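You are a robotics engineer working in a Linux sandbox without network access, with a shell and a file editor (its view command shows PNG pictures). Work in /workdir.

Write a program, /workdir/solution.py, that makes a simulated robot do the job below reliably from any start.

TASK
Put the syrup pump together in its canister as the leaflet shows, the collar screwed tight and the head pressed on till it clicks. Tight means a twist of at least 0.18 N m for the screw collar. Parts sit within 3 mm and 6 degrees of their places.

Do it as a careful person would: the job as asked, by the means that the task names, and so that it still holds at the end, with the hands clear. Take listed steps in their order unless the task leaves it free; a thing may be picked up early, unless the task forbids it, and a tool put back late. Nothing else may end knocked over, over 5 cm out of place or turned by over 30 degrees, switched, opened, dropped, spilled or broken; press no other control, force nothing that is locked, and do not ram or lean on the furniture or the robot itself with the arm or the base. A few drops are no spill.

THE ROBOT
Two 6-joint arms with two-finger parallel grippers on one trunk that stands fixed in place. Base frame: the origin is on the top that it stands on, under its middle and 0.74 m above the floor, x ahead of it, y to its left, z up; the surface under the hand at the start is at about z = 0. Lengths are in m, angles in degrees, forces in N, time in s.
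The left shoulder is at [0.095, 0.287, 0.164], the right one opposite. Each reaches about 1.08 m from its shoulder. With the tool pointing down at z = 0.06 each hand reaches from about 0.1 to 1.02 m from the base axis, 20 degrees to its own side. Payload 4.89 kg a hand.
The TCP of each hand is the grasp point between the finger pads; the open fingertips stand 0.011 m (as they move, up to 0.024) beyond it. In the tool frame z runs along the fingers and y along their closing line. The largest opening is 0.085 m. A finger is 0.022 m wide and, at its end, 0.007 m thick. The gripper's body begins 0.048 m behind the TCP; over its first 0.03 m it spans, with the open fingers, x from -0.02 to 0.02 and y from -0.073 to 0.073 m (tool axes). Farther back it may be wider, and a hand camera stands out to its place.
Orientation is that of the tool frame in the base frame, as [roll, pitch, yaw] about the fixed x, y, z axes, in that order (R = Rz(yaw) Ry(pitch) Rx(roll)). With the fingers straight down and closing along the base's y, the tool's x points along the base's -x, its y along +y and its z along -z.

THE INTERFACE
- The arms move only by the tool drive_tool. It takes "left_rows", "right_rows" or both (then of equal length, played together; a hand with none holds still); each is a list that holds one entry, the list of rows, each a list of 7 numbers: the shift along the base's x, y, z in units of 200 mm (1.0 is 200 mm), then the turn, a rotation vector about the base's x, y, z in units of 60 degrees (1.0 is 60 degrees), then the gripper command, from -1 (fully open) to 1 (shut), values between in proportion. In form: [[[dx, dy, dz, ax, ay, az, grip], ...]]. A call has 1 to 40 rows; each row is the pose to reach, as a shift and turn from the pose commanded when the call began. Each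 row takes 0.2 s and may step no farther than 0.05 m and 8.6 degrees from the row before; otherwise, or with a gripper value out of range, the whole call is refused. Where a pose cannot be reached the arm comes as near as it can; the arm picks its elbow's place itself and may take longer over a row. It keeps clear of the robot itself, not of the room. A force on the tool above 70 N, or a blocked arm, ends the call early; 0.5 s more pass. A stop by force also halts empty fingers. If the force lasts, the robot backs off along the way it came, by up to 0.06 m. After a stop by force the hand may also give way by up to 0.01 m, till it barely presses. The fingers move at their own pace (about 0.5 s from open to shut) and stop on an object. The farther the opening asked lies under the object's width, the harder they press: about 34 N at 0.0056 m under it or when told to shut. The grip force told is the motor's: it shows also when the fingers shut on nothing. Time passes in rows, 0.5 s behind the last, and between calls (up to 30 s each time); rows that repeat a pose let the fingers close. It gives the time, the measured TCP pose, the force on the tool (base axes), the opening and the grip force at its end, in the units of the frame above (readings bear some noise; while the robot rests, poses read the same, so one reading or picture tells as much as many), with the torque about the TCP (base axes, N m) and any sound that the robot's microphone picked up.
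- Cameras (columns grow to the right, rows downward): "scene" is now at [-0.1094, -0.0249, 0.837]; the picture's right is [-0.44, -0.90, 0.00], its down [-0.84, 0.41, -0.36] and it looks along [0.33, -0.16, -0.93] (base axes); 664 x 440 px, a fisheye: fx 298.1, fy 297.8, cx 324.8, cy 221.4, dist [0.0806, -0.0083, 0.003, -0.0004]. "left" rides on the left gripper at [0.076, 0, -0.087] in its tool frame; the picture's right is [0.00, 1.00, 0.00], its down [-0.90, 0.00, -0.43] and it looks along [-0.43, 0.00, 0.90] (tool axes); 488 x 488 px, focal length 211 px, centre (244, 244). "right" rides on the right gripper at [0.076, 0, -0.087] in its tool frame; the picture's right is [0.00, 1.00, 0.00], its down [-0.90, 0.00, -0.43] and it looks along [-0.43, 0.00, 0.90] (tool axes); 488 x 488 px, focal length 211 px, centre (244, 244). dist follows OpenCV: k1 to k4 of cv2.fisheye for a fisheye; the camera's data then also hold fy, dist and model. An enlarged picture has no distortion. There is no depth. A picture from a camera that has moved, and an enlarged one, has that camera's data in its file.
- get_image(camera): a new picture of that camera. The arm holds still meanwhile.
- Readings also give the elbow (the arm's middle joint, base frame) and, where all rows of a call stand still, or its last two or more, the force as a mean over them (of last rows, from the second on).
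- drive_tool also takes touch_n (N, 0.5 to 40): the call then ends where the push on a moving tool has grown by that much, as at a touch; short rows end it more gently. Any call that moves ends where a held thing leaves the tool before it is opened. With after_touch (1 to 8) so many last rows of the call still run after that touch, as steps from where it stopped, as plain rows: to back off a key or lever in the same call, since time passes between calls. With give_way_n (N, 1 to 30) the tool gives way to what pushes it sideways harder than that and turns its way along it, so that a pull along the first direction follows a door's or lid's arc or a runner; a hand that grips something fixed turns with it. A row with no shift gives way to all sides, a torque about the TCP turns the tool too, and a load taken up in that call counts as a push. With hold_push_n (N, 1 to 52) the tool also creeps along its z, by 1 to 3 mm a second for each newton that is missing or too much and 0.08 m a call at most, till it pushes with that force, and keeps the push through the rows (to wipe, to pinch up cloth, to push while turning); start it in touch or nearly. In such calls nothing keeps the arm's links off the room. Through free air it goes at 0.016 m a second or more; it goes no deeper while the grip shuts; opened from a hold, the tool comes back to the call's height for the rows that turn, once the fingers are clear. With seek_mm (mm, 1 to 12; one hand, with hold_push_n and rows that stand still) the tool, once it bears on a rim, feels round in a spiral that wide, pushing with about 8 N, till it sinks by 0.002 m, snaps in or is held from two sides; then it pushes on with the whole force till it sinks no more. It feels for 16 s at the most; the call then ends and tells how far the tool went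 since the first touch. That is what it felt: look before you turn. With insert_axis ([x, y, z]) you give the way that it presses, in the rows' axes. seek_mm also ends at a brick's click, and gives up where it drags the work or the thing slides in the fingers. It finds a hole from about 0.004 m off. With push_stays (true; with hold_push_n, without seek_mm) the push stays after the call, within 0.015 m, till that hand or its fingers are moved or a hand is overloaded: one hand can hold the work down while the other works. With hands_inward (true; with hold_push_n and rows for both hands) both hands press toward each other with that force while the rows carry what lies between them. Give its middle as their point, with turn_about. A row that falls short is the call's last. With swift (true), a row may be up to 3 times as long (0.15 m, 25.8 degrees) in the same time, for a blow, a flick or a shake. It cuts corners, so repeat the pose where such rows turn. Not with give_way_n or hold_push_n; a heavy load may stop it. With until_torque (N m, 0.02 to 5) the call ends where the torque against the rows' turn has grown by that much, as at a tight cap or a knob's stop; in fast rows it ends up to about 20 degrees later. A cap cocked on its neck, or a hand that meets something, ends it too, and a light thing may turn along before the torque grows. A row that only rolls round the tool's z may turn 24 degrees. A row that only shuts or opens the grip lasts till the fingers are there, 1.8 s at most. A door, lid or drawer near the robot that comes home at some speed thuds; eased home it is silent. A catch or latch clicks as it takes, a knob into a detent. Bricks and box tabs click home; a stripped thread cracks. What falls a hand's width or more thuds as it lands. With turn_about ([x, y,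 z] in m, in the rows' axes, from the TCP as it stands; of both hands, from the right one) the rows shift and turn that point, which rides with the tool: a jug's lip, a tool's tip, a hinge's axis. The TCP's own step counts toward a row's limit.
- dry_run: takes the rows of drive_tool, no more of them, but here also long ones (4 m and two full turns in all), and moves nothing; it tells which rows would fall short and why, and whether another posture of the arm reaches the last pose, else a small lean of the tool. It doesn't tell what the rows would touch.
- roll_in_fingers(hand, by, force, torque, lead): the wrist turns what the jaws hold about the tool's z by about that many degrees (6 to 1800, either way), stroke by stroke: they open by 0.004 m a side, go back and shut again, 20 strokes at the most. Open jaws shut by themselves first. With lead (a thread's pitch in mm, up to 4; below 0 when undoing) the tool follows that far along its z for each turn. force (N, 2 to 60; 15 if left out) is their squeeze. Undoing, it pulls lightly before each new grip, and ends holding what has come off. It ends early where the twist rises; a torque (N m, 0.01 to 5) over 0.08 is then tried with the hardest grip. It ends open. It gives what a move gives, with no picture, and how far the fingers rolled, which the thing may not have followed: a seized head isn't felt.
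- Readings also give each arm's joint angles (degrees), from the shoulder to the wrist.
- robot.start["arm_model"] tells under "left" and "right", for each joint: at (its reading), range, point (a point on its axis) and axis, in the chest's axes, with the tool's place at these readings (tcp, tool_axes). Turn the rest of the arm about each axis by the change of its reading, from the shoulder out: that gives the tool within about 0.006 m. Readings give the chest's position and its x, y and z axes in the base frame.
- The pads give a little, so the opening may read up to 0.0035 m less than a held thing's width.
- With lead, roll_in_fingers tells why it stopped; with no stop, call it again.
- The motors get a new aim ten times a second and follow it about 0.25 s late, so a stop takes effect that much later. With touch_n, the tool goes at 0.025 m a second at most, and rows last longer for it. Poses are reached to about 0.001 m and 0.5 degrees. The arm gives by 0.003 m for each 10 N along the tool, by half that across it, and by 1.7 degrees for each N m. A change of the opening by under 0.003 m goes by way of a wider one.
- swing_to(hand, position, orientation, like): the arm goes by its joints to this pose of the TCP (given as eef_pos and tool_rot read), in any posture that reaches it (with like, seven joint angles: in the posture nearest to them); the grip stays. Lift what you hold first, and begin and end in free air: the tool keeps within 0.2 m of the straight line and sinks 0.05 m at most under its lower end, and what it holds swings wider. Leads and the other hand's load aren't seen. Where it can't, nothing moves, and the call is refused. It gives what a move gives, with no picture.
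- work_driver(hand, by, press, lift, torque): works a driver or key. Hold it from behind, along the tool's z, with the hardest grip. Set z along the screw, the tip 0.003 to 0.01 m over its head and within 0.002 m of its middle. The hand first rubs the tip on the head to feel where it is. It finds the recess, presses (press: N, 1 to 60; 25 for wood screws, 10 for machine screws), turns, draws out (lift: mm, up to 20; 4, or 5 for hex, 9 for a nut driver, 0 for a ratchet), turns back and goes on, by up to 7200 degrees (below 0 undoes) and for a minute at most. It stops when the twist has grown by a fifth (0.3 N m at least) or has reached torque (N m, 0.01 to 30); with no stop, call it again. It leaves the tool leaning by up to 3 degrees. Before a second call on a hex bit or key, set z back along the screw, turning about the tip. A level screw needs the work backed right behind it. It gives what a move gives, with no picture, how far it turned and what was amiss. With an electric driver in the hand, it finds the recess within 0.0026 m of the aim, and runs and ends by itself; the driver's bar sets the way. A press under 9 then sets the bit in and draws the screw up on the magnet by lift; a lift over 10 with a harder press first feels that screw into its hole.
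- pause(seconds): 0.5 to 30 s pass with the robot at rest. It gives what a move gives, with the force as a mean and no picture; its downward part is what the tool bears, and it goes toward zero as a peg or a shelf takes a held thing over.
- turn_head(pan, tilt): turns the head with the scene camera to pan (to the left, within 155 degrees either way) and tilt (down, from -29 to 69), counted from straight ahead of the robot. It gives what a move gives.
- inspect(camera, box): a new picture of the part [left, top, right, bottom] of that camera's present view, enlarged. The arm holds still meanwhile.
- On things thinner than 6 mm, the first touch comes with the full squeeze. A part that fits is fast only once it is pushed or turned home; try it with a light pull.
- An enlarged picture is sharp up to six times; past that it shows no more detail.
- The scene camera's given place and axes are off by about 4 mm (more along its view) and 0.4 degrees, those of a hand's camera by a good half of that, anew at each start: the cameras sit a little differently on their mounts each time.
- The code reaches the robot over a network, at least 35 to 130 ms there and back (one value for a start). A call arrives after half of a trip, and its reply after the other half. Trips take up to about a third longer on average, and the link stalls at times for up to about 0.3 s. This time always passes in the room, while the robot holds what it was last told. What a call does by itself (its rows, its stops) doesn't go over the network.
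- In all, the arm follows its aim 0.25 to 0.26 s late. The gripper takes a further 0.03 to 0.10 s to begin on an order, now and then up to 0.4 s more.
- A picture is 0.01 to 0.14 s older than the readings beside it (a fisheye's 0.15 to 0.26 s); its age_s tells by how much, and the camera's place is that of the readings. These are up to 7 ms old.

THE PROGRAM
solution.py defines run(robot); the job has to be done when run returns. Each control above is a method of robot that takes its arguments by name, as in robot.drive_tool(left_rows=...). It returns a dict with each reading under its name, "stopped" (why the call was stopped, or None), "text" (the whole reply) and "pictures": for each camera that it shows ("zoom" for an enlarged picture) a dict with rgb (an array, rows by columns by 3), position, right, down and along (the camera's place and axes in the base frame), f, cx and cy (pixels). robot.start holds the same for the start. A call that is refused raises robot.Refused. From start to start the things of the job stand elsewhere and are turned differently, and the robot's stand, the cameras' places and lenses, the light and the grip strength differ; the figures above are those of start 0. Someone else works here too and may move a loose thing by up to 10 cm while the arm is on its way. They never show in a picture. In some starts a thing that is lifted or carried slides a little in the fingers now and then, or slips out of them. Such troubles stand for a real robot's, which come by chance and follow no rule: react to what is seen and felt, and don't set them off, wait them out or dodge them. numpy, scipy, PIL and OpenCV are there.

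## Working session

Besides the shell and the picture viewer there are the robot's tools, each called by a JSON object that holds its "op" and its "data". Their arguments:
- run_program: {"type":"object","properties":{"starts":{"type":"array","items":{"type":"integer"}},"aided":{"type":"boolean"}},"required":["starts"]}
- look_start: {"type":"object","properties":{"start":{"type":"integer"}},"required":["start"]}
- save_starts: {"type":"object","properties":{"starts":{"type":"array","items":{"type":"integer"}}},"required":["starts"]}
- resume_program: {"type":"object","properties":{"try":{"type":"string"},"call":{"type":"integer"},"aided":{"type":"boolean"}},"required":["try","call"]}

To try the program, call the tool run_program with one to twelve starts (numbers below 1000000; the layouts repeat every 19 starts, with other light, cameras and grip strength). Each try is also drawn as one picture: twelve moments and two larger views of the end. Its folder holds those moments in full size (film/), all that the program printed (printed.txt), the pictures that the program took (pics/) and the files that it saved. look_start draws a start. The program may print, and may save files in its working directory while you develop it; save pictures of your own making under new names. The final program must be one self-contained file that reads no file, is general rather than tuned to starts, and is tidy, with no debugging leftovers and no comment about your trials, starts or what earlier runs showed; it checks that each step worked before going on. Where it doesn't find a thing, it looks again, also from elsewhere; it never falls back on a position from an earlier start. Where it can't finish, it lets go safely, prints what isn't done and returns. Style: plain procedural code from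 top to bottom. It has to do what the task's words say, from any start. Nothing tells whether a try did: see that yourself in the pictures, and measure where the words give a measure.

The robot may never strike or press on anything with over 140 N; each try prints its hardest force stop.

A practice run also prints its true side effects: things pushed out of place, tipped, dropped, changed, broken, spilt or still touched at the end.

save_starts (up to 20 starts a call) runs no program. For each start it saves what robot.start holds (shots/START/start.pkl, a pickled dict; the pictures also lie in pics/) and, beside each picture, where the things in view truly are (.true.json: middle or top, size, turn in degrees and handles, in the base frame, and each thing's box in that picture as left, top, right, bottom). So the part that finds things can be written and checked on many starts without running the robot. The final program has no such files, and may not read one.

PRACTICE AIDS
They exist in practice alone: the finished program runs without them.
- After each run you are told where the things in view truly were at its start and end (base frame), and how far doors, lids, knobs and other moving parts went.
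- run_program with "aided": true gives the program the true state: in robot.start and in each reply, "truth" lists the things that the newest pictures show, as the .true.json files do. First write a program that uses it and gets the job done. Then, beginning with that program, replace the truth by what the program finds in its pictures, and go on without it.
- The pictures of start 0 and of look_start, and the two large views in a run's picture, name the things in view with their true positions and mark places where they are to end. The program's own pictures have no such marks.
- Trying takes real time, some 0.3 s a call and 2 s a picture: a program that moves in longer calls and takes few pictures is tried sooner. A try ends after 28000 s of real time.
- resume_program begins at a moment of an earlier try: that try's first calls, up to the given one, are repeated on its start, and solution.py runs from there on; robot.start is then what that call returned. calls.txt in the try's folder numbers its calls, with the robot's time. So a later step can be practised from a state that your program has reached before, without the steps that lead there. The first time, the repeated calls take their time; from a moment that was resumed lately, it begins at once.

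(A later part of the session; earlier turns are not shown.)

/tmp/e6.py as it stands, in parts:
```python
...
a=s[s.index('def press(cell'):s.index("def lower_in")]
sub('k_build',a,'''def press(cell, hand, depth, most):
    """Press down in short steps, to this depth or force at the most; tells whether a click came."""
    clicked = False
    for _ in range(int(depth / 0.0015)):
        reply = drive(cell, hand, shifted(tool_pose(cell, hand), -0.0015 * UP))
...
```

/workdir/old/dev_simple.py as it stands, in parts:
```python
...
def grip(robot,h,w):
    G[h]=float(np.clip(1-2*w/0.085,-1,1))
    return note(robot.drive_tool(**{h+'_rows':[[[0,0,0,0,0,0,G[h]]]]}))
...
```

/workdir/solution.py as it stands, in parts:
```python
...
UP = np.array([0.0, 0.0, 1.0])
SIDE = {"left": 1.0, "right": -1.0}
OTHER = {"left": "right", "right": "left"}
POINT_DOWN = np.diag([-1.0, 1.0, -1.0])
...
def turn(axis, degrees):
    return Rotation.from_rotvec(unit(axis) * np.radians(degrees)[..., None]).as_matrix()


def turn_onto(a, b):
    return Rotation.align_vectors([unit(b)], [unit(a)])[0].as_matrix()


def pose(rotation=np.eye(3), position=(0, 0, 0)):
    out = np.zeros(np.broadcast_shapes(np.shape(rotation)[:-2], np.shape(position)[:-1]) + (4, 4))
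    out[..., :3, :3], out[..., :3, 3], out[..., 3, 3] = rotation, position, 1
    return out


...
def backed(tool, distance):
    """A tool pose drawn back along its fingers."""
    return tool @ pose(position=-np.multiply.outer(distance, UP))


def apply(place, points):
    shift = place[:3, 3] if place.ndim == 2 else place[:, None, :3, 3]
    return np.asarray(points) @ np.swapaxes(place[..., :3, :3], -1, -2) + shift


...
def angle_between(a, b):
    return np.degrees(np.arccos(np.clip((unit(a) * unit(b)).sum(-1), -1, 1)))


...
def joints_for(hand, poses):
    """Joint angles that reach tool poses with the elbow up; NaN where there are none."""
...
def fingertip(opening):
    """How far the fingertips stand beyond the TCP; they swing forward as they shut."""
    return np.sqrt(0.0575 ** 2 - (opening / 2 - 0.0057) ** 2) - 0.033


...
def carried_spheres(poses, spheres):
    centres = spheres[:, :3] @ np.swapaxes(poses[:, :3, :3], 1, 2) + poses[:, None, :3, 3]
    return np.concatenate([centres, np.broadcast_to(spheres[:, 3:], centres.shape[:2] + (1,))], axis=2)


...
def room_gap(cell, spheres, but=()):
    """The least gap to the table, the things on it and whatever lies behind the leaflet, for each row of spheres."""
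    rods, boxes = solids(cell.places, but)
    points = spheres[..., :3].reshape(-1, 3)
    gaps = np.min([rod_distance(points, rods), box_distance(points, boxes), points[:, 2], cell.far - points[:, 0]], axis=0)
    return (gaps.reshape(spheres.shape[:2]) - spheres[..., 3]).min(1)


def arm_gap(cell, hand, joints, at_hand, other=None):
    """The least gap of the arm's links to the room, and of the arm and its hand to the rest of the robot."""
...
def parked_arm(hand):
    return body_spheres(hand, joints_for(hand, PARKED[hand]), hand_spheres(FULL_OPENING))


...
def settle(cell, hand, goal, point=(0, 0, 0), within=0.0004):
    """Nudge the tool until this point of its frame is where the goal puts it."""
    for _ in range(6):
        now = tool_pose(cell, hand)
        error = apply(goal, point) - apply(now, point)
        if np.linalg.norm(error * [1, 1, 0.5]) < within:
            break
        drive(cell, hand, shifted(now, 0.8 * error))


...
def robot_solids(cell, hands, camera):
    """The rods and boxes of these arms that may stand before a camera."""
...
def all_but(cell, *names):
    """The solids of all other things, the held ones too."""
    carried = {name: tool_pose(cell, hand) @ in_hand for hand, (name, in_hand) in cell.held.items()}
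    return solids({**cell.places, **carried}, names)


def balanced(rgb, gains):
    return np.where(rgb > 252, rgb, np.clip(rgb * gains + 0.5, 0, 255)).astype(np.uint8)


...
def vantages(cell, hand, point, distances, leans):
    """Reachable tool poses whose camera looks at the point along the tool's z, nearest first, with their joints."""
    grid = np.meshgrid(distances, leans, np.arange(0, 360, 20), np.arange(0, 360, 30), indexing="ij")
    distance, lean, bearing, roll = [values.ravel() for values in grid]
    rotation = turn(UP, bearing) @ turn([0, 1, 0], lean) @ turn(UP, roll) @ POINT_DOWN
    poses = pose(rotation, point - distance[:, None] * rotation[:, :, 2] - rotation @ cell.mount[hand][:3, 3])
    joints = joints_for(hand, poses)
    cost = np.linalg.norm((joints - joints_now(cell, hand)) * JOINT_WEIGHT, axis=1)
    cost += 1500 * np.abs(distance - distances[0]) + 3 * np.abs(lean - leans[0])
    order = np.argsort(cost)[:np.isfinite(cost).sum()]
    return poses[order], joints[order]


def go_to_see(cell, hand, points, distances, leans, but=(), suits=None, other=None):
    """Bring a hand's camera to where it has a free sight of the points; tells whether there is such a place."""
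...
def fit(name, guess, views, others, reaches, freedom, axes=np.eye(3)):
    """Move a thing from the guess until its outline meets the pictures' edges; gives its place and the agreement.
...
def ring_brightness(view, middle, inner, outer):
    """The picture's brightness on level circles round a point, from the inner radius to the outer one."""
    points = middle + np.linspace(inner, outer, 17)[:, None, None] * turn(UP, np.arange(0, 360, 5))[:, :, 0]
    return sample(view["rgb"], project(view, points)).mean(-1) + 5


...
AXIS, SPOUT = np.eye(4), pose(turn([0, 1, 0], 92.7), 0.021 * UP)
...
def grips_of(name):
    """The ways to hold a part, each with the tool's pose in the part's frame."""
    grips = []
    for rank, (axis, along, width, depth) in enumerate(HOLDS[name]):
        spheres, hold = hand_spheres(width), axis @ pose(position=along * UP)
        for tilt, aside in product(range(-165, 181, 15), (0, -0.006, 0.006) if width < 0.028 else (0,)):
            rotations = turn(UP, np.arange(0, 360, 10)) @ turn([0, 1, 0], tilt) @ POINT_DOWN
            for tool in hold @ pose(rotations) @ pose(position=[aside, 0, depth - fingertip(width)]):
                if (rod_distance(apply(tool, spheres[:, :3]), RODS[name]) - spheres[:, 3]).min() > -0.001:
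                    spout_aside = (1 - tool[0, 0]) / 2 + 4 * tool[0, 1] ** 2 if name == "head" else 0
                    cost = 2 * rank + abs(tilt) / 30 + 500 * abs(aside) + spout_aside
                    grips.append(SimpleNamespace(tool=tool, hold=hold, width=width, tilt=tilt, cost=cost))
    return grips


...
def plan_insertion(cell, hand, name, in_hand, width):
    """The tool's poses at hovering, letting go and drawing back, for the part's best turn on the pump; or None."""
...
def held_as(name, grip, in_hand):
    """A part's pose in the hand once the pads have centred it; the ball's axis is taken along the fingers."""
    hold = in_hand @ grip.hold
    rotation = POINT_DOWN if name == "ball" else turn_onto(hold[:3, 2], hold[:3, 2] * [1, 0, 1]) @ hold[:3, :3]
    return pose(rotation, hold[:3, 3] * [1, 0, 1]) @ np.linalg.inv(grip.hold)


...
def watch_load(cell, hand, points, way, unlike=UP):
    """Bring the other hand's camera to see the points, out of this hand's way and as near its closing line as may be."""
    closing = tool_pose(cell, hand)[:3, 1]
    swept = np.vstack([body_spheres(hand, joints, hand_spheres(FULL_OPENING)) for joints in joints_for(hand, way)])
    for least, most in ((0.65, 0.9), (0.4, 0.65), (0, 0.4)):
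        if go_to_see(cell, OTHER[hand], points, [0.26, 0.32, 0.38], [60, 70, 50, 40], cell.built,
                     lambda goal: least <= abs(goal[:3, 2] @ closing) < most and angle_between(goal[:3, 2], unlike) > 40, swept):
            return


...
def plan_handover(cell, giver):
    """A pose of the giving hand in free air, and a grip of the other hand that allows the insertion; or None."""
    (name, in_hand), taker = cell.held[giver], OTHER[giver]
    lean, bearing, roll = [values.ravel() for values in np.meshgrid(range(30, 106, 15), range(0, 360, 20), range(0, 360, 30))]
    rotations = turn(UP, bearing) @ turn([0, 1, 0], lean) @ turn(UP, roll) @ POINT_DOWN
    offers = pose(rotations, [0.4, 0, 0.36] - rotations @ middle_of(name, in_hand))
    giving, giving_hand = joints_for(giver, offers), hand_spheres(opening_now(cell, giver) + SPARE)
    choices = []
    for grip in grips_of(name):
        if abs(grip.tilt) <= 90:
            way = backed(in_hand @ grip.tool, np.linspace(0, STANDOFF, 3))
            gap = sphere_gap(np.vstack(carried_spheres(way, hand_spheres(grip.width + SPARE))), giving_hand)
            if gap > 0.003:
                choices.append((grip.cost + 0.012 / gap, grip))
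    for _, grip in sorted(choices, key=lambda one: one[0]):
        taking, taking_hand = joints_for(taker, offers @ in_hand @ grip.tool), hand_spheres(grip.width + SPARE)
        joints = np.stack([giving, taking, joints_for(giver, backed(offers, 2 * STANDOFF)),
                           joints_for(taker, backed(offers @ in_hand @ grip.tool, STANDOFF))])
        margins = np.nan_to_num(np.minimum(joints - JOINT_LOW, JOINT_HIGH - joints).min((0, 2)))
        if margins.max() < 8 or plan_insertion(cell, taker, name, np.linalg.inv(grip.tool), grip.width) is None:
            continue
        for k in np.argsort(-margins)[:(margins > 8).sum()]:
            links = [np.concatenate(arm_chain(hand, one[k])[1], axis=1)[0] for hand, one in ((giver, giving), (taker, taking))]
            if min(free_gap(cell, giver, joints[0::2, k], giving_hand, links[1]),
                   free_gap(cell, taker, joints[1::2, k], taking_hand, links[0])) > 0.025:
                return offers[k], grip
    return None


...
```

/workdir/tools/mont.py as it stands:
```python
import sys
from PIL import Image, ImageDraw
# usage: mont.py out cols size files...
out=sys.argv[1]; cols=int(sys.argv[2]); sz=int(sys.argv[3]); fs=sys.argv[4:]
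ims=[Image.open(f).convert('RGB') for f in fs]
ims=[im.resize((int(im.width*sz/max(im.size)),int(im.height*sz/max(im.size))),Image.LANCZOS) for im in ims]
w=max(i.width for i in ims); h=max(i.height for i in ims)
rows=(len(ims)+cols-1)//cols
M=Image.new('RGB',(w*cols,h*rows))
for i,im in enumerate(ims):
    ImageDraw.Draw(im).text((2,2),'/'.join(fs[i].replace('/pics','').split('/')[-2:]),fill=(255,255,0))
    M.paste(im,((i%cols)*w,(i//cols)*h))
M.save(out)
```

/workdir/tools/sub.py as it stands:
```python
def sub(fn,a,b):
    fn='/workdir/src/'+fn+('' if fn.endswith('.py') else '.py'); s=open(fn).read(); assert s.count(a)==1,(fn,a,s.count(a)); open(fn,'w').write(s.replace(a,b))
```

```bash
cd /workdir; awk 'length>128 {print FILENAME": "FNR": "$0}' src/[a-z]_*.py; python3 - <<'E'
import ast,re
s=open('/tmp/clean.py').read(); t=ast.parse(s)
names=[n.name for n in t.body if isinstance(n,ast.FunctionDef)]+[x.id for n in t.body if isinstance(n,ast.Assign) for tg in n.targets for x in ast.walk(tg) if isinstance(x,ast.Name)]
print([n for n in names if len(re.findall(r'\b'+n+r'\b',s))<2], [n for n in set(names) if names.count(n)>1])
for f in [n for n in t.body if isinstance(n,ast.FunctionDef)]:
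    st={x.id for x in ast.walk(f) if isinstance(x,ast.Name) and isinstance(x.ctx,ast.Store)}|{a.arg for a in f.args.args}
    ld={x.id for x in ast.walk(f) if isinstance(x,ast.Name) and isinstance(x.ctx,ast.Load)}
    if st-ld-{'_'}: print(f.name, st-ld-{'_'})
E
grep -n "settle(" src/[a-z]_*.py
```

```text
src/c_shapes.py: 88:         rims += [centre + radius * (np.cos(angles) * u + np.sin(angles) * v) for centre, radius in ((rod[:3], rod[6]), (rod[3:6], rod[7]))]
src/f_see.py: 37:             "centre": np.array([picture["cx"], picture["cy"]]) - 0.5, "rgb": balanced(picture["rgb"], cell.gains.get(camera, 1)),
src/i_survey.py: 201:             if go_to_see(cell, hand, point, [0.28, 0.34], [45, 35, 25], (), lambda goal: angle_between(-goal[:2, 2], outward[:2]) < 15):
src/i_survey.py: 230:         return np.median(ring_brightness(view, floor, 0.001, 0.004)) > 1.9 * np.median(ring_brightness(view, floor, 0.009, 0.0115))
src/j_grip.py: 8: HOLDS = {"barrel": [(AXIS, 0.098, 0.029, 0.01), (AXIS, 0.066, 0.029, 0.008), (AXIS, 0.125, 0.029, 0.004), (AXIS, 0.026, 0.01, 0.004)],
src/j_grip.py: 108:                 fits[kind] = plan_insertion(cell, hand, name, held_as(name, grip, np.linalg.inv(grip.tool)), grip.width) is not None
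src/j_grip.py: 130:             start = backed(pose(turn(UP, bearing) @ turn([0, 1, 0], lean) @ turn(UP, heading + roll - bearing) @ POINT_DOWN, behind), fingertip(0))
src/j_grip.py: 134:             if room_gap(cell, carried_spheres(way[:2], at_hand)).min() > 0.001 < room_gap(cell, carried_spheres(way, at_hand), [name]).min():
src/j_grip.py: 137:                     if np.ptp(joints, axis=0).max() < 45 and arm_gap(cell, hand, joints, at_hand, parked_arm(OTHER[hand])) > 0.01:
src/j_grip.py: 234:                      lambda goal: least <= abs(goal[:3, 2] @ closing) < most and angle_between(goal[:3, 2], unlike) > 40, swept):
src/k_build.py: 26:     place = fit(target, cell.places[target], views, all_but(cell, target), [0.004, 0.002, 0.001, 0.001], [0.002, 0.002, 0.001, 1, 1, 1])[0]
src/k_build.py: 35:     feet = [entry + 0.015 * UP, entry + 0.005 * UP, [*entry[:2], max(guided, low)], [*top[:2], max(guided - 0.004, low)], [*top[:2], low]]
src/k_build.py: 258:         print(f"The pump is put together; its head sits {1000 * np.hypot(sideways, upward):.1f} mm and {degrees:.1f} degrees off.")
['run'] []
src/e_move.py:163:def settle(cell, hand, goal, point=(0, 0, 0), within=0.0004):
src/j_grip.py:165:    settle(cell, hand, backed(goal, STANDOFF), within=0.0007)
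src/j_grip.py:169:    settle(cell, hand, goal)
src/k_build.py:42:            settle(cell, hand, goal)
src/k_build.py:100:    settle(cell, hand, goal)
```

```bash
cd /workdir; python3 - <<'E'
exec(open('tools/sub.py').read())
sub('c_shapes','''        rims += [centre + radius * (np.cos(angles) * u + np.sin(angles) * v) for centre, radius in ((rod[:3], rod[6]), (rod[3:6], rod[7]))]
''','''        circle = np.cos(angles) * u + np.sin(angles) * v
        rims += [rod[:3] + rod[6] * circle, rod[3:6] + rod[7] * circle]
''')
sub('f_see','''            "centre": np.array([picture["cx"], picture["cy"]]) - 0.5, "rgb": balanced(picture["rgb"], cell.gains.get(camera, 1)),
            "robot": robot_solids(cell, SIDE, camera), "pixels per mm": picture["f"] / depth / 1000}
''','''            "centre": np.array([picture["cx"], picture["cy"]]) - 0.5, "pixels per mm": picture["f"] / depth / 1000,
            "rgb": balanced(picture["rgb"], cell.gains.get(camera, 1)), "robot": robot_solids(cell, SIDE, camera)}
''')
sub('i_survey','''[45, 35, 25], (), lambda goal: angle_between(-goal[:2, 2], outward[:2]) < 15):
''','''[45, 35, 25],
                         suits=lambda goal: angle_between(-goal[:2, 2], outward[:2]) < 15):
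''')
sub('i_survey','''        return np.median(ring_brightness(view, floor, 0.001, 0.004)) > 1.9 * np.median(ring_brightness(view, floor, 0.009, 0.0115))
''','''        middle, border = ring_brightness(view, floor, 0.001, 0.004), ring_brightness(view, floor, 0.009, 0.0115)
        return np.median(middle) > 1.9 * np.median(border)
''')
sub('j_grip','''(AXIS, 0.125, 0.029, 0.004), (AXIS, 0.026, 0.01, 0.004)],''','''(AXIS, 0.125, 0.029, 0.004),
                    (AXIS, 0.026, 0.01, 0.004)],''')
sub('j_grip','''                fits[kind] = plan_insertion(cell, hand, name, held_as(name, grip, np.linalg.inv(grip.tool)), grip.width) is not None
''','''                in_hand = held_as(name, grip, np.linalg.inv(grip.tool))
                fits[kind] = plan_insertion(cell, hand, name, in_hand, grip.width) is not None
''')
sub('j_grip','''            start = backed(pose(turn(UP, bearing) @ turn([0, 1, 0], lean) @ turn(UP, heading + roll - bearing) @ POINT_DOWN, behind), fingertip(0))
''','''            start = backed(pose(leaning(lean, bearing, heading + roll - bearing), behind), fingertip(0))
''')
sub('j_grip','''    rotations = turn(UP, bearing) @ turn([0, 1, 0], lean) @ turn(UP, roll) @ POINT_DOWN
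''','''    rotations = leaning(lean, bearing, roll)
''')
sub('j_grip','''            rotations = turn(UP, np.arange(0, 360, 10)) @ turn([0, 1, 0], tilt) @ POINT_DOWN
''','''            rotations = leaning(tilt, np.arange(0, 360, 10), 0)
''')
sub('f_see','''    rotation = turn(UP, bearing) @ turn([0, 1, 0], lean) @ turn(UP, roll) @ POINT_DOWN
''','''    rotation = leaning(lean, bearing, roll)
''')
sub('a_base','''def turn_onto(a, b):''','''def leaning(lean, bearing, roll):
    """The rotation of a tool that leans from straight down toward a bearing, rolled about its fingers."""
    return turn(UP, bearing) @ turn([0, 1, 0], lean) @ turn(UP, roll) @ POINT_DOWN


def turn_onto(a, b):''')
sub('j_grip','''            if room_gap(cell, carried_spheres(way[:2], at_hand)).min() > 0.001 < room_gap(cell, carried_spheres(way, at_hand), [name]).min():
                for hand in SIDE:
                    joints = joints_for(hand, way)
                    if np.ptp(joints, axis=0).max() < 45 and arm_gap(cell, hand, joints, at_hand, parked_arm(OTHER[hand])) > 0.01:
''','''            swept = carried_spheres(way, at_hand)
            if room_gap(cell, swept[:2]).min() > 0.001 and room_gap(cell, swept, [name]).min() > 0.001:
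                for hand in SIDE:
                    joints, other = joints_for(hand, way), parked_arm(OTHER[hand])
                    if np.ptp(joints, axis=0).max() < 45 and arm_gap(cell, hand, joints, at_hand, other) > 0.01:
''')
sub('j_grip','''        if go_to_see(cell, OTHER[hand], points, [0.26, 0.32, 0.38], [60, 70, 50, 40], cell.built,
                     lambda goal: least <= abs(goal[:3, 2] @ closing) < most and angle_between(goal[:3, 2], unlike) > 40, swept):
''','''        def suits(goal):
            return least <= abs(goal[:3, 2] @ closing) < most and angle_between(goal[:3, 2], unlike) > 40

        if go_to_see(cell, OTHER[hand], points, [0.26, 0.32, 0.38], [60, 70, 50, 40], cell.built, suits, swept):
''')
sub('k_build','''    place = fit(target, cell.places[target], views, all_but(cell, target), [0.004, 0.002, 0.001, 0.001], [0.002, 0.002, 0.001, 1, 1, 1])[0]
''','''    place, _ = fit(target, cell.places[target], views, all_but(cell, target), reaches=[0.004, 0.002, 0.001, 0.001],
                   freedom=[0.002, 0.002, 0.001, 1, 1, 1])
''')
sub('k_build','''[*entry[:2], max(guided, low)], [*top[:2], max(guided - 0.004, low)], [*top[:2], low]]
''','''[*entry[:2], max(guided, low)],
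            [*top[:2], max(guided - 0.004, low)], [*top[:2], low]]
''')
sub('k_build','''        print(f"The pump is put together; its head sits {1000 * np.hypot(sideways, upward):.1f} mm and {degrees:.1f} degrees off.")
''','''        off = 1000 * np.hypot(sideways, upward)
        print(f"The pump is put together; its head sits {off:.1f} mm and {degrees:.1f} degrees off.")
''')
sub('e_move','''def settle(cell, hand, goal, point=(0, 0, 0), within=0.0004):
    """Nudge the tool until this point of its frame is where the goal puts it."""
''','''def settle(cell, hand, goal, within=0.0004):
    """Correct the tool's position till it reads as the goal's."""
''')
sub('e_move','''        error = apply(goal, point) - apply(now, point)
''','''        error = (goal - now)[:3, 3]
''')
E
cat src/[a-z]_*.py > solution.py; python3 -m py_compile solution.py; cp solution.py old/solution_v2.py; timeout 500 python3 tools/plan.py 0 10
```

```text
0 bar l t-75 l11 g6.7 a70  | bal l t0 l0 g5.3 a71  | spr l t15 l16 g25.6 a43  | plu l t90 l5 g1.9 a62  | col r t0 l0 g7.9 a54  | rin r t0 l1 g3.0 a67  | hea r t0 l1 g6.8 a82  53
10 bar r t-75 l10 g7.1 a82  | bal l t0 l0 g5.1 a77  | spr l t0 l2 g27.8 a82  | plu l t0 l0 g56.2 a82  | col r t-30 l30 g7.0 a46  | rin r t0 l1 g6.5 a40  | hea r t-165 l15 g16.7 a80 NOINS | HO z[ 0.2  0.9 -0.5] t-15 78
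```

{"op": "run_program", "data": {"starts": [106,107,108,109,110,111,112]}}

```text
start 106: the program ran to its end; ended at 929 s after 454 calls; force stops 0; side effects: none; picture: runs/042_start106/film.png
truly, at the start (base frame, m): syrup canister middle [0.313, -0.03, 0.072], turned 46.0 degrees; pump barrel middle [0.364, 0.18, 0.023], turned -170.0 degrees; valve ball middle [0.309, 0.135, 0.027], turned -91.0 degrees; steel spring middle [0.409, 0.3, 0.029], turned 89.0 degrees; pump plunger middle [0.174, 0.219, 0.009], turned -91.0 degrees; portion ring middle [0.263, -0.213, 0.015], turned -98.0 degrees; screw collar middle [0.376, -0.227, 0.025], turned -115.0 degrees; pump head middle [0.286, -0.346, 0.023], turned 174.0 degrees; leaflet middle [0.609, -0.012, 0.133], turned -92.0 degrees; parts board middle [0.35, 0.195, 0.042], turned -91.0 degrees; parts board middle [0.352, -0.295, 0.017], turned -88.0 degrees
truly, at the end (base frame, m): syrup canister middle [0.312, -0.03, 0.072], turned 45.0 degrees; pump barrel middle [0.312, -0.031, 0.093], turned -15.0 degrees; valve ball middle [0.312, -0.031, 0.085], turned 153.0 degrees; steel spring middle [0.313, -0.03, 0.113], turned 149.0 degrees; pump plunger middle [0.312, -0.031, 0.172], turned 95.0 degrees; portion ring middle [0.313, -0.031, 0.169], turned -84.0 degrees; screw collar middle [0.312, -0.03, 0.146], turned 2.0 degrees; pump head middle [0.333, -0.051, 0.212], turned 45.0 degrees
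The collar is tightened to 0.40 N m.
The pump is put together; its head sits 0.4 mm and 0.6 degrees off.

start 107: the program ran to its end; ended at 1079 s after 526 calls; force stops 0; side effects: none; picture: runs/042_start107/film.png
truly, at the start (base frame, m): syrup canister middle [0.296, -0.026, 0.072], turned 111.0 degrees; pump barrel middle [0.217, 0.155, 0.023], turned 62.0 degrees; steel spring middle [0.428, 0.245, 0.029], turned -47.0 degrees; pump plunger middle [0.422, 0.305, 0.046], turned 170.0 degrees; portion ring middle [0.376, -0.251, 0.015], turned -3.0 degrees; screw collar middle [0.2, -0.277, 0.021], turned -63.0 degrees; pump head middle [0.266, -0.203, 0.017], turned -163.0 degrees; leaflet middle [0.607, -0.059, 0.133], turned -87.0 degrees; parts board middle [0.325, 0.221, 0.042], turned -94.0 degrees; parts board middle [0.348, -0.34, 0.017], turned -82.0 degrees
truly, at the end (base frame, m): syrup canister middle [0.295, -0.026, 0.072], turned 110.0 degrees; steel spring middle [0.296, -0.027, 0.113], turned -138.0 degrees; pump plunger middle [0.295, -0.027, 0.172], turned -163.0 degrees; portion ring middle [0.295, -0.026, 0.169], turned 57.0 degrees; screw collar middle [0.295, -0.026, 0.146], turned 130.0 degrees; pump head middle [0.322, -0.017, 0.212], turned 110.0 degrees
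The collar is tightened to 0.41 N m.
Trouble: the ring is not where it was.
Trouble: the head slipped out of the fingers.
The pump is put together; its head sits 0.6 mm and 1.4 degrees off.

start 108: the program ran to its end; ended at 1633 s after 755 calls; force stops 0; side effects: none; picture: runs/042_start108/film.png
truly, at the start (base frame, m): syrup canister middle [0.347, -0.041, 0.072], turned 15.0 degrees; pump barrel middle [0.452, 0.269, 0.022], turned 178.0 degrees; steel spring middle [0.41, 0.372, 0.029], turned -155.0 degrees; pump plunger middle [0.279, 0.125, 0.038], turned -166.0 degrees; portion ring middle [0.379, -0.367, 0.015], turned -117.0 degrees; screw collar middle [0.297, -0.196, 0.025], turned 104.0 degrees; pump head middle [0.231, -0.341, 0.023], turned -64.0 degrees; parts board middle [0.366, 0.285, 0.042], turned -90.0 degrees; leaflet middle [0.607, -0.018, 0.133], turned -92.0 degrees; parts board middle [0.338, -0.278, 0.017], turned -87.0 degrees
truly, at the end (base frame, m): syrup canister middle [0.347, -0.042, 0.072], turned 15.0 degrees; pump barrel middle [0.346, -0.041, 0.093], turned 110.0 degrees; steel spring middle [0.347, -0.042, 0.113], turned -5.0 degrees; pump plunger middle [0.346, -0.041, 0.172], turned -74.0 degrees; portion ring middle [0.734, -0.535, 0.007], turned -112.0 degrees; screw collar middle [0.347, -0.042, 0.146], turned 147.0 degrees; pump head middle [0.231, -0.341, 0.023], turned -64.0 degrees
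Trouble: the plunger slipped out of the fingers.
Trouble: the collar slipped out of the fingers.
The collar is tightened to 0.44 N m.
Trouble: the ring slipped out of the fingers.
Trouble: there is no room to grip the ring.
Trouble: there is no room to grip the ring.
Trouble: there is no room to grip the ring.
Trouble: there is no room to grip the ring.
Trouble: there is no room to grip the ring.
Trouble: there is no room to grip the ring.
Trouble: there is no room to grip the ring.
Giving up, as the step failed again and again. Not done: ring, head.

start 109: the program ran to its end; ended at 868 s after 401 calls; force stops 0; side effects: none; picture: runs/042_start109/film.png
truly, at the start (base frame, m): syrup canister middle [0.374, -0.066, 0.072], turned 128.0 degrees; pump barrel middle [0.318, 0.275, 0.023], turned -127.0 degrees; valve ball middle [0.281, 0.202, 0.027], turned -86.0 degrees; steel spring middle [0.208, 0.163, 0.029], turned -59.0 degrees; pump plunger middle [0.23, 0.091, 0.038], turned -82.0 degrees; portion ring middle [0.359, -0.194, 0.007], turned 22.0 degrees; screw collar middle [0.305, -0.29, 0.025], turned 44.0 degrees; pump head middle [0.216, -0.227, 0.015], turned 129.0 degrees; leaflet middle [0.625, -0.062, 0.133], turned -87.0 degrees; parts board middle [0.302, -0.351, 0.017], turned -107.0 degrees; parts board middle [0.317, 0.264, 0.042], turned -86.0 degrees
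truly, at the end (base frame, m): syrup canister middle [0.374, -0.066, 0.072], turned 128.0 degrees; pump barrel middle [0.374, -0.065, 0.093], turned -85.0 degrees; valve ball middle [0.374, -0.065, 0.085], turned -150.0 degrees; pump plunger middle [0.374, -0.066, 0.172], turned -172.0 degrees; portion ring middle [0.374, -0.066, 0.169], turned 24.0 degrees; screw collar middle [0.374, -0.066, 0.146], turned -133.0 degrees; pump head middle [0.397, -0.048, 0.212], turned 128.0 degrees
The collar is tightened to 0.38 N m.
The pump is put together; its head sits 0.5 mm and 1.7 degrees off.

start 110: the program ran to its end; ended at 917 s after 428 calls; force stops 0; side effects: none; picture: runs/042_start110/film.png
truly, at the start (base frame, m): syrup canister middle [0.294, -0.075, 0.072], turned -174.0 degrees; pump barrel middle [0.233, 0.303, 0.022], turned -13.0 degrees; steel spring middle [0.301, 0.335, 0.029], turned 28.0 degrees; pump plunger middle [0.227, 0.213, 0.046], turned -61.0 degrees; portion ring middle [0.307, 0.056, 0.007], turned -28.0 degrees; screw collar middle [0.431, -0.342, 0.022], turned 3.0 degrees; leaflet middle [0.602, -0.026, 0.133], turned -95.0 degrees; parts board middle [0.326, 0.239, 0.042], turned -103.0 degrees
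truly, at the end (base frame, m): syrup canister middle [0.294, -0.076, 0.072], turned 180.0 degrees; pump plunger middle [0.294, -0.075, 0.172], turned -11.0 degrees; portion ring middle [0.293, -0.076, 0.169], turned -101.0 degrees; screw collar middle [0.294, -0.076, 0.146], turned -165.0 degrees; pump head middle [0.294, -0.046, 0.212], turned 180.0 degrees
The collar is tightened to 0.53 N m.
The pump is put together; its head sits 0.6 mm and 0.7 degrees off.

start 111: the program ran to its end; ended at 1212 s after 605 calls; force stops 0; side effects: none; picture: runs/042_start111/film.png
truly, at the start (base frame, m): syrup canister middle [0.388, -0.126, 0.072], turned 42.0 degrees; pump barrel middle [0.397, 0.237, 0.022], turned -170.0 degrees; steel spring middle [0.261, -0.046, 0.021], turned 57.0 degrees; pump plunger middle [0.331, 0.101, 0.046], turned 25.0 degrees; portion ring middle [0.482, -0.311, 0.007], turned -4.0 degrees; screw collar middle [0.223, -0.289, 0.017], turned 168.0 degrees; pump head middle [0.2, -0.527, 0.023], turned -85.0 degrees; leaflet middle [0.618, -0.16, 0.133], turned -92.0 degrees; parts board middle [0.322, 0.148, 0.042], turned -79.0 degrees; parts board middle [0.304, -0.469, 0.017], turned -102.0 degrees
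truly, at the end (base frame, m): syrup canister middle [0.388, -0.126, 0.072], turned 41.0 degrees; pump barrel middle [0.388, -0.127, 0.093], turned 70.0 degrees; pump plunger middle [0.388, -0.127, 0.172], turned 104.0 degrees; portion ring middle [0.388, -0.127, 0.169], turned 37.0 degrees; screw collar middle [0.388, -0.126, 0.146], turned -57.0 degrees; pump head middle [0.407, -0.149, 0.212], turned 41.0 degrees; parts board middle [0.304, -0.469, 0.017], turned -102.0 degrees
Trouble: the barrel slipped out of the fingers.
Trouble: the plunger slipped out of the fingers.
Trouble: the collar slipped out of the fingers.
The collar is tightened to 0.47 N m.
The pump is put together; its head sits 0.5 mm and 0.4 degrees off.

start 112: the program ran to its end; ended at 877 s after 439 calls; force stops 0; side effects: none; picture: runs/042_start112/film.png
truly, at the start (base frame, m): syrup canister middle [0.333, -0.05, 0.072], turned -90.0 degrees; pump barrel middle [0.348, 0.069, 0.015], turned 138.0 degrees; valve ball middle [0.312, 0.169, 0.027], turned -83.0 degrees; steel spring middle [0.444, 0.28, 0.029], turned -38.0 degrees; pump plunger middle [0.233, 0.032, 0.038], turned -130.0 degrees; portion ring middle [0.267, -0.198, 0.007], turned -48.0 degrees; screw collar middle [0.459, -0.141, 0.017], turned -169.0 degrees; pump head middle [0.365, -0.494, 0.023], turned -10.0 degrees; leaflet middle [0.614, -0.035, 0.133], turned -92.0 degrees; parts board middle [0.344, 0.233, 0.042], turned -83.0 degrees; parts board middle [0.296, -0.366, 0.017], turned -102.0 degrees
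truly, at the end (base frame, m): syrup canister middle [0.333, -0.05, 0.072], turned -90.0 degrees; pump barrel middle [0.332, -0.05, 0.093], turned -94.0 degrees; valve ball middle [0.332, -0.05, 0.085], turned -110.0 degrees; steel spring middle [0.333, -0.05, 0.113], turned -145.0 degrees; pump plunger middle [0.333, -0.05, 0.172], turned -106.0 degrees; portion ring middle [0.333, -0.05, 0.169], turned -78.0 degrees; screw collar middle [0.333, -0.05, 0.146], turned 30.0 degrees; pump head middle [0.304, -0.05, 0.212], turned -90.0 degrees
The collar is tightened to 0.36 N m.
The pump is put together; its head sits 0.4 mm and 0.7 degrees off.
```

View /workdir/runs/042_start108/film.png

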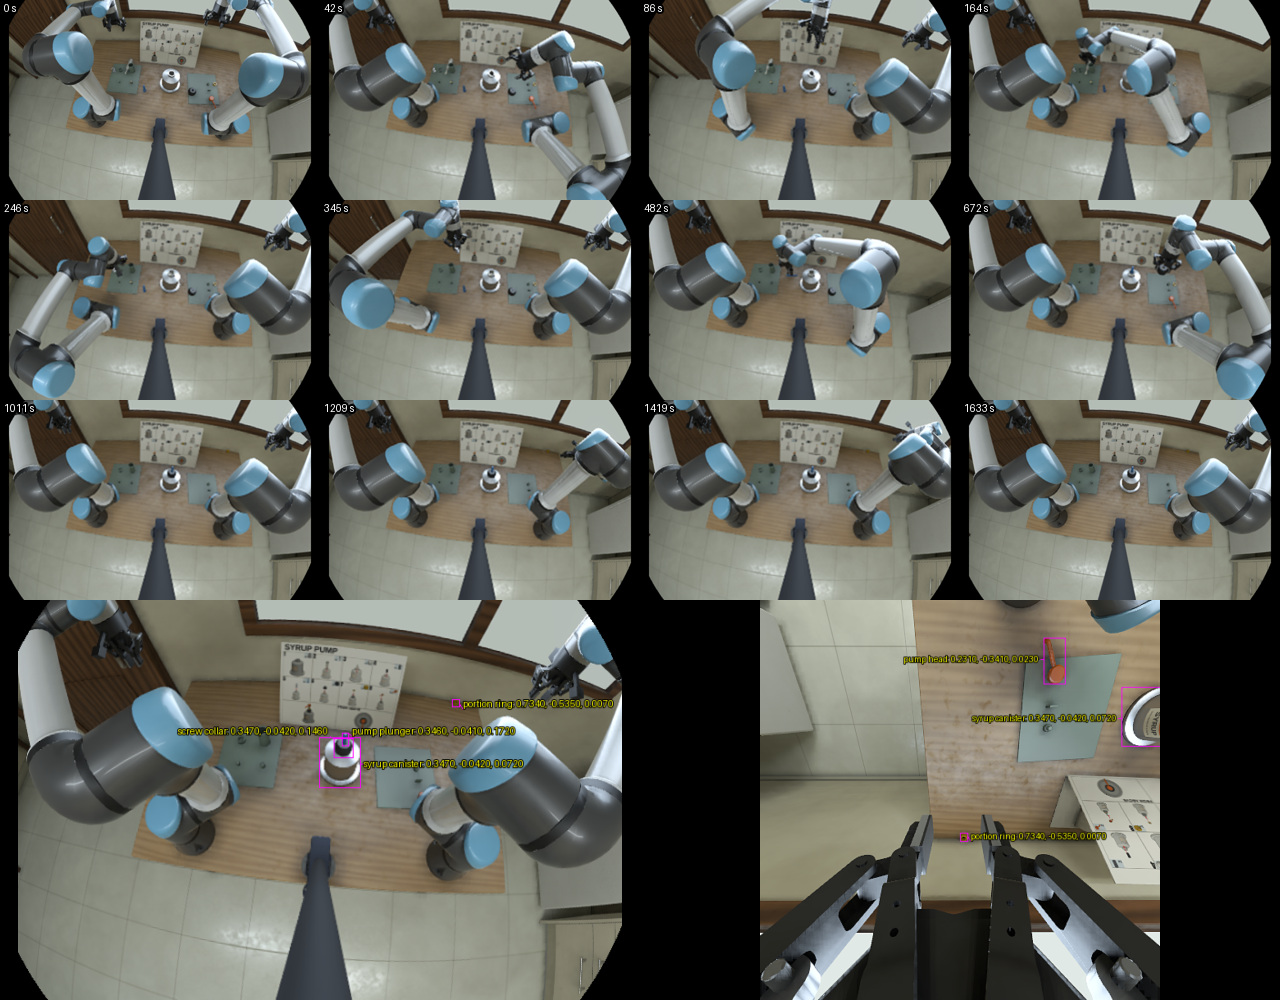

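```bash
cd /workdir; ls runs/042_start108; ls runs/042_start108/pics | wc -l; ls runs/042_start108/pics | tail -12; tail -14 runs/042_start108/calls.txt; cat tools/replay.py
```

```text
calls.txt
film
film.png
pics
printed.txt
solution.py
798
798_zoom.json
798_zoom.png
800_zoom.json
800_zoom.png
801_zoom.json
801_zoom.png
804_zoom.json
804_zoom.png
806_zoom.json
806_zoom.png
807_zoom.json
807_zoom.png
742 1554.7 s drive_tool
743 1554.8 s inspect
744 1560.5 s drive_tool
745 1560.6 s inspect
746 1560.6 s inspect
747 1582.9 s drive_tool
748 1586.7 s drive_tool
749 1586.7 s inspect
750 1590.3 s drive_tool
751 1590.3 s inspect
752 1592.7 s inspect
753 1625.5 s drive_tool
754 1629.5 s drive_tool
755 1633.0 s drive_tool
# offline views from the pics/ of an un-aided run
exec(open('/workdir/tools/lib.py').read())
def pic(run, i, cam='zoom'):
    p = json.load(open(f'/workdir/runs/{run}/pics/{i:03d}_{cam}.json')); p['rgb'] = cv2.imread(f'/workdir/runs/{run}/pics/{i:03d}_{cam}.png')[..., ::-1].copy(); return p
MOUNT = pose(Rotation.from_matrix(np.column_stack([[0,1,0],[-.9033,0,-.429],[-.429,0,.9033]])).as_matrix(), [.0765,0,-.0868])
def new_cell(): return SimpleNamespace(places={}, held={}, built=['canister'], readings={}, mount=dict.fromkeys(SIDE, MOUNT), mount_error=dict.fromkeys(SIDE, np.eye(4)), far=.7, gains={}, missed_grips=[], bumps=0)
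def set_tool(cell, hand, tool, width=.085):
    R = cell.readings; R[hand+'_eef_pos'] = tool[:3,3]; R[hand+'_tool_rot'] = Rotation.from_matrix(tool[:3,:3]).as_euler('xyz', degrees=True)
    R[hand+'_joint angles'] = np.insert(joints_for(hand, tool)[0], 2, 0); R[hand+'_width'] = width
def view_of(cell, run, i, hand, depth=.26, wide=False, width=.085):
    p = pic(run, i); set_tool(cell, hand, camera_pose(p) @ np.linalg.inv(MOUNT), width); set_tool(cell, OTHER[hand], PARKED[OTHER[hand]])
    if wide:
        p['rgb'] = joined([joined([pic(run, i+2*c+r)['rgb'] for r in (0,1)], 0) for c in range(3)], 1); depth = p['position'][2]
    return make_view(cell, hand, p, depth)
```

```bash
cd /workdir; python3 tools/mont.py /tmp/m.png 5 400 $(for n in 0 1 2 3 4 5 6 7 8 9 10 11 12 13 14 15 16 17 18; do echo shots/$n/pics/000_scene.png; done) runs/042_start108/pics/804_zoom.png
```

```text
(no output)
```

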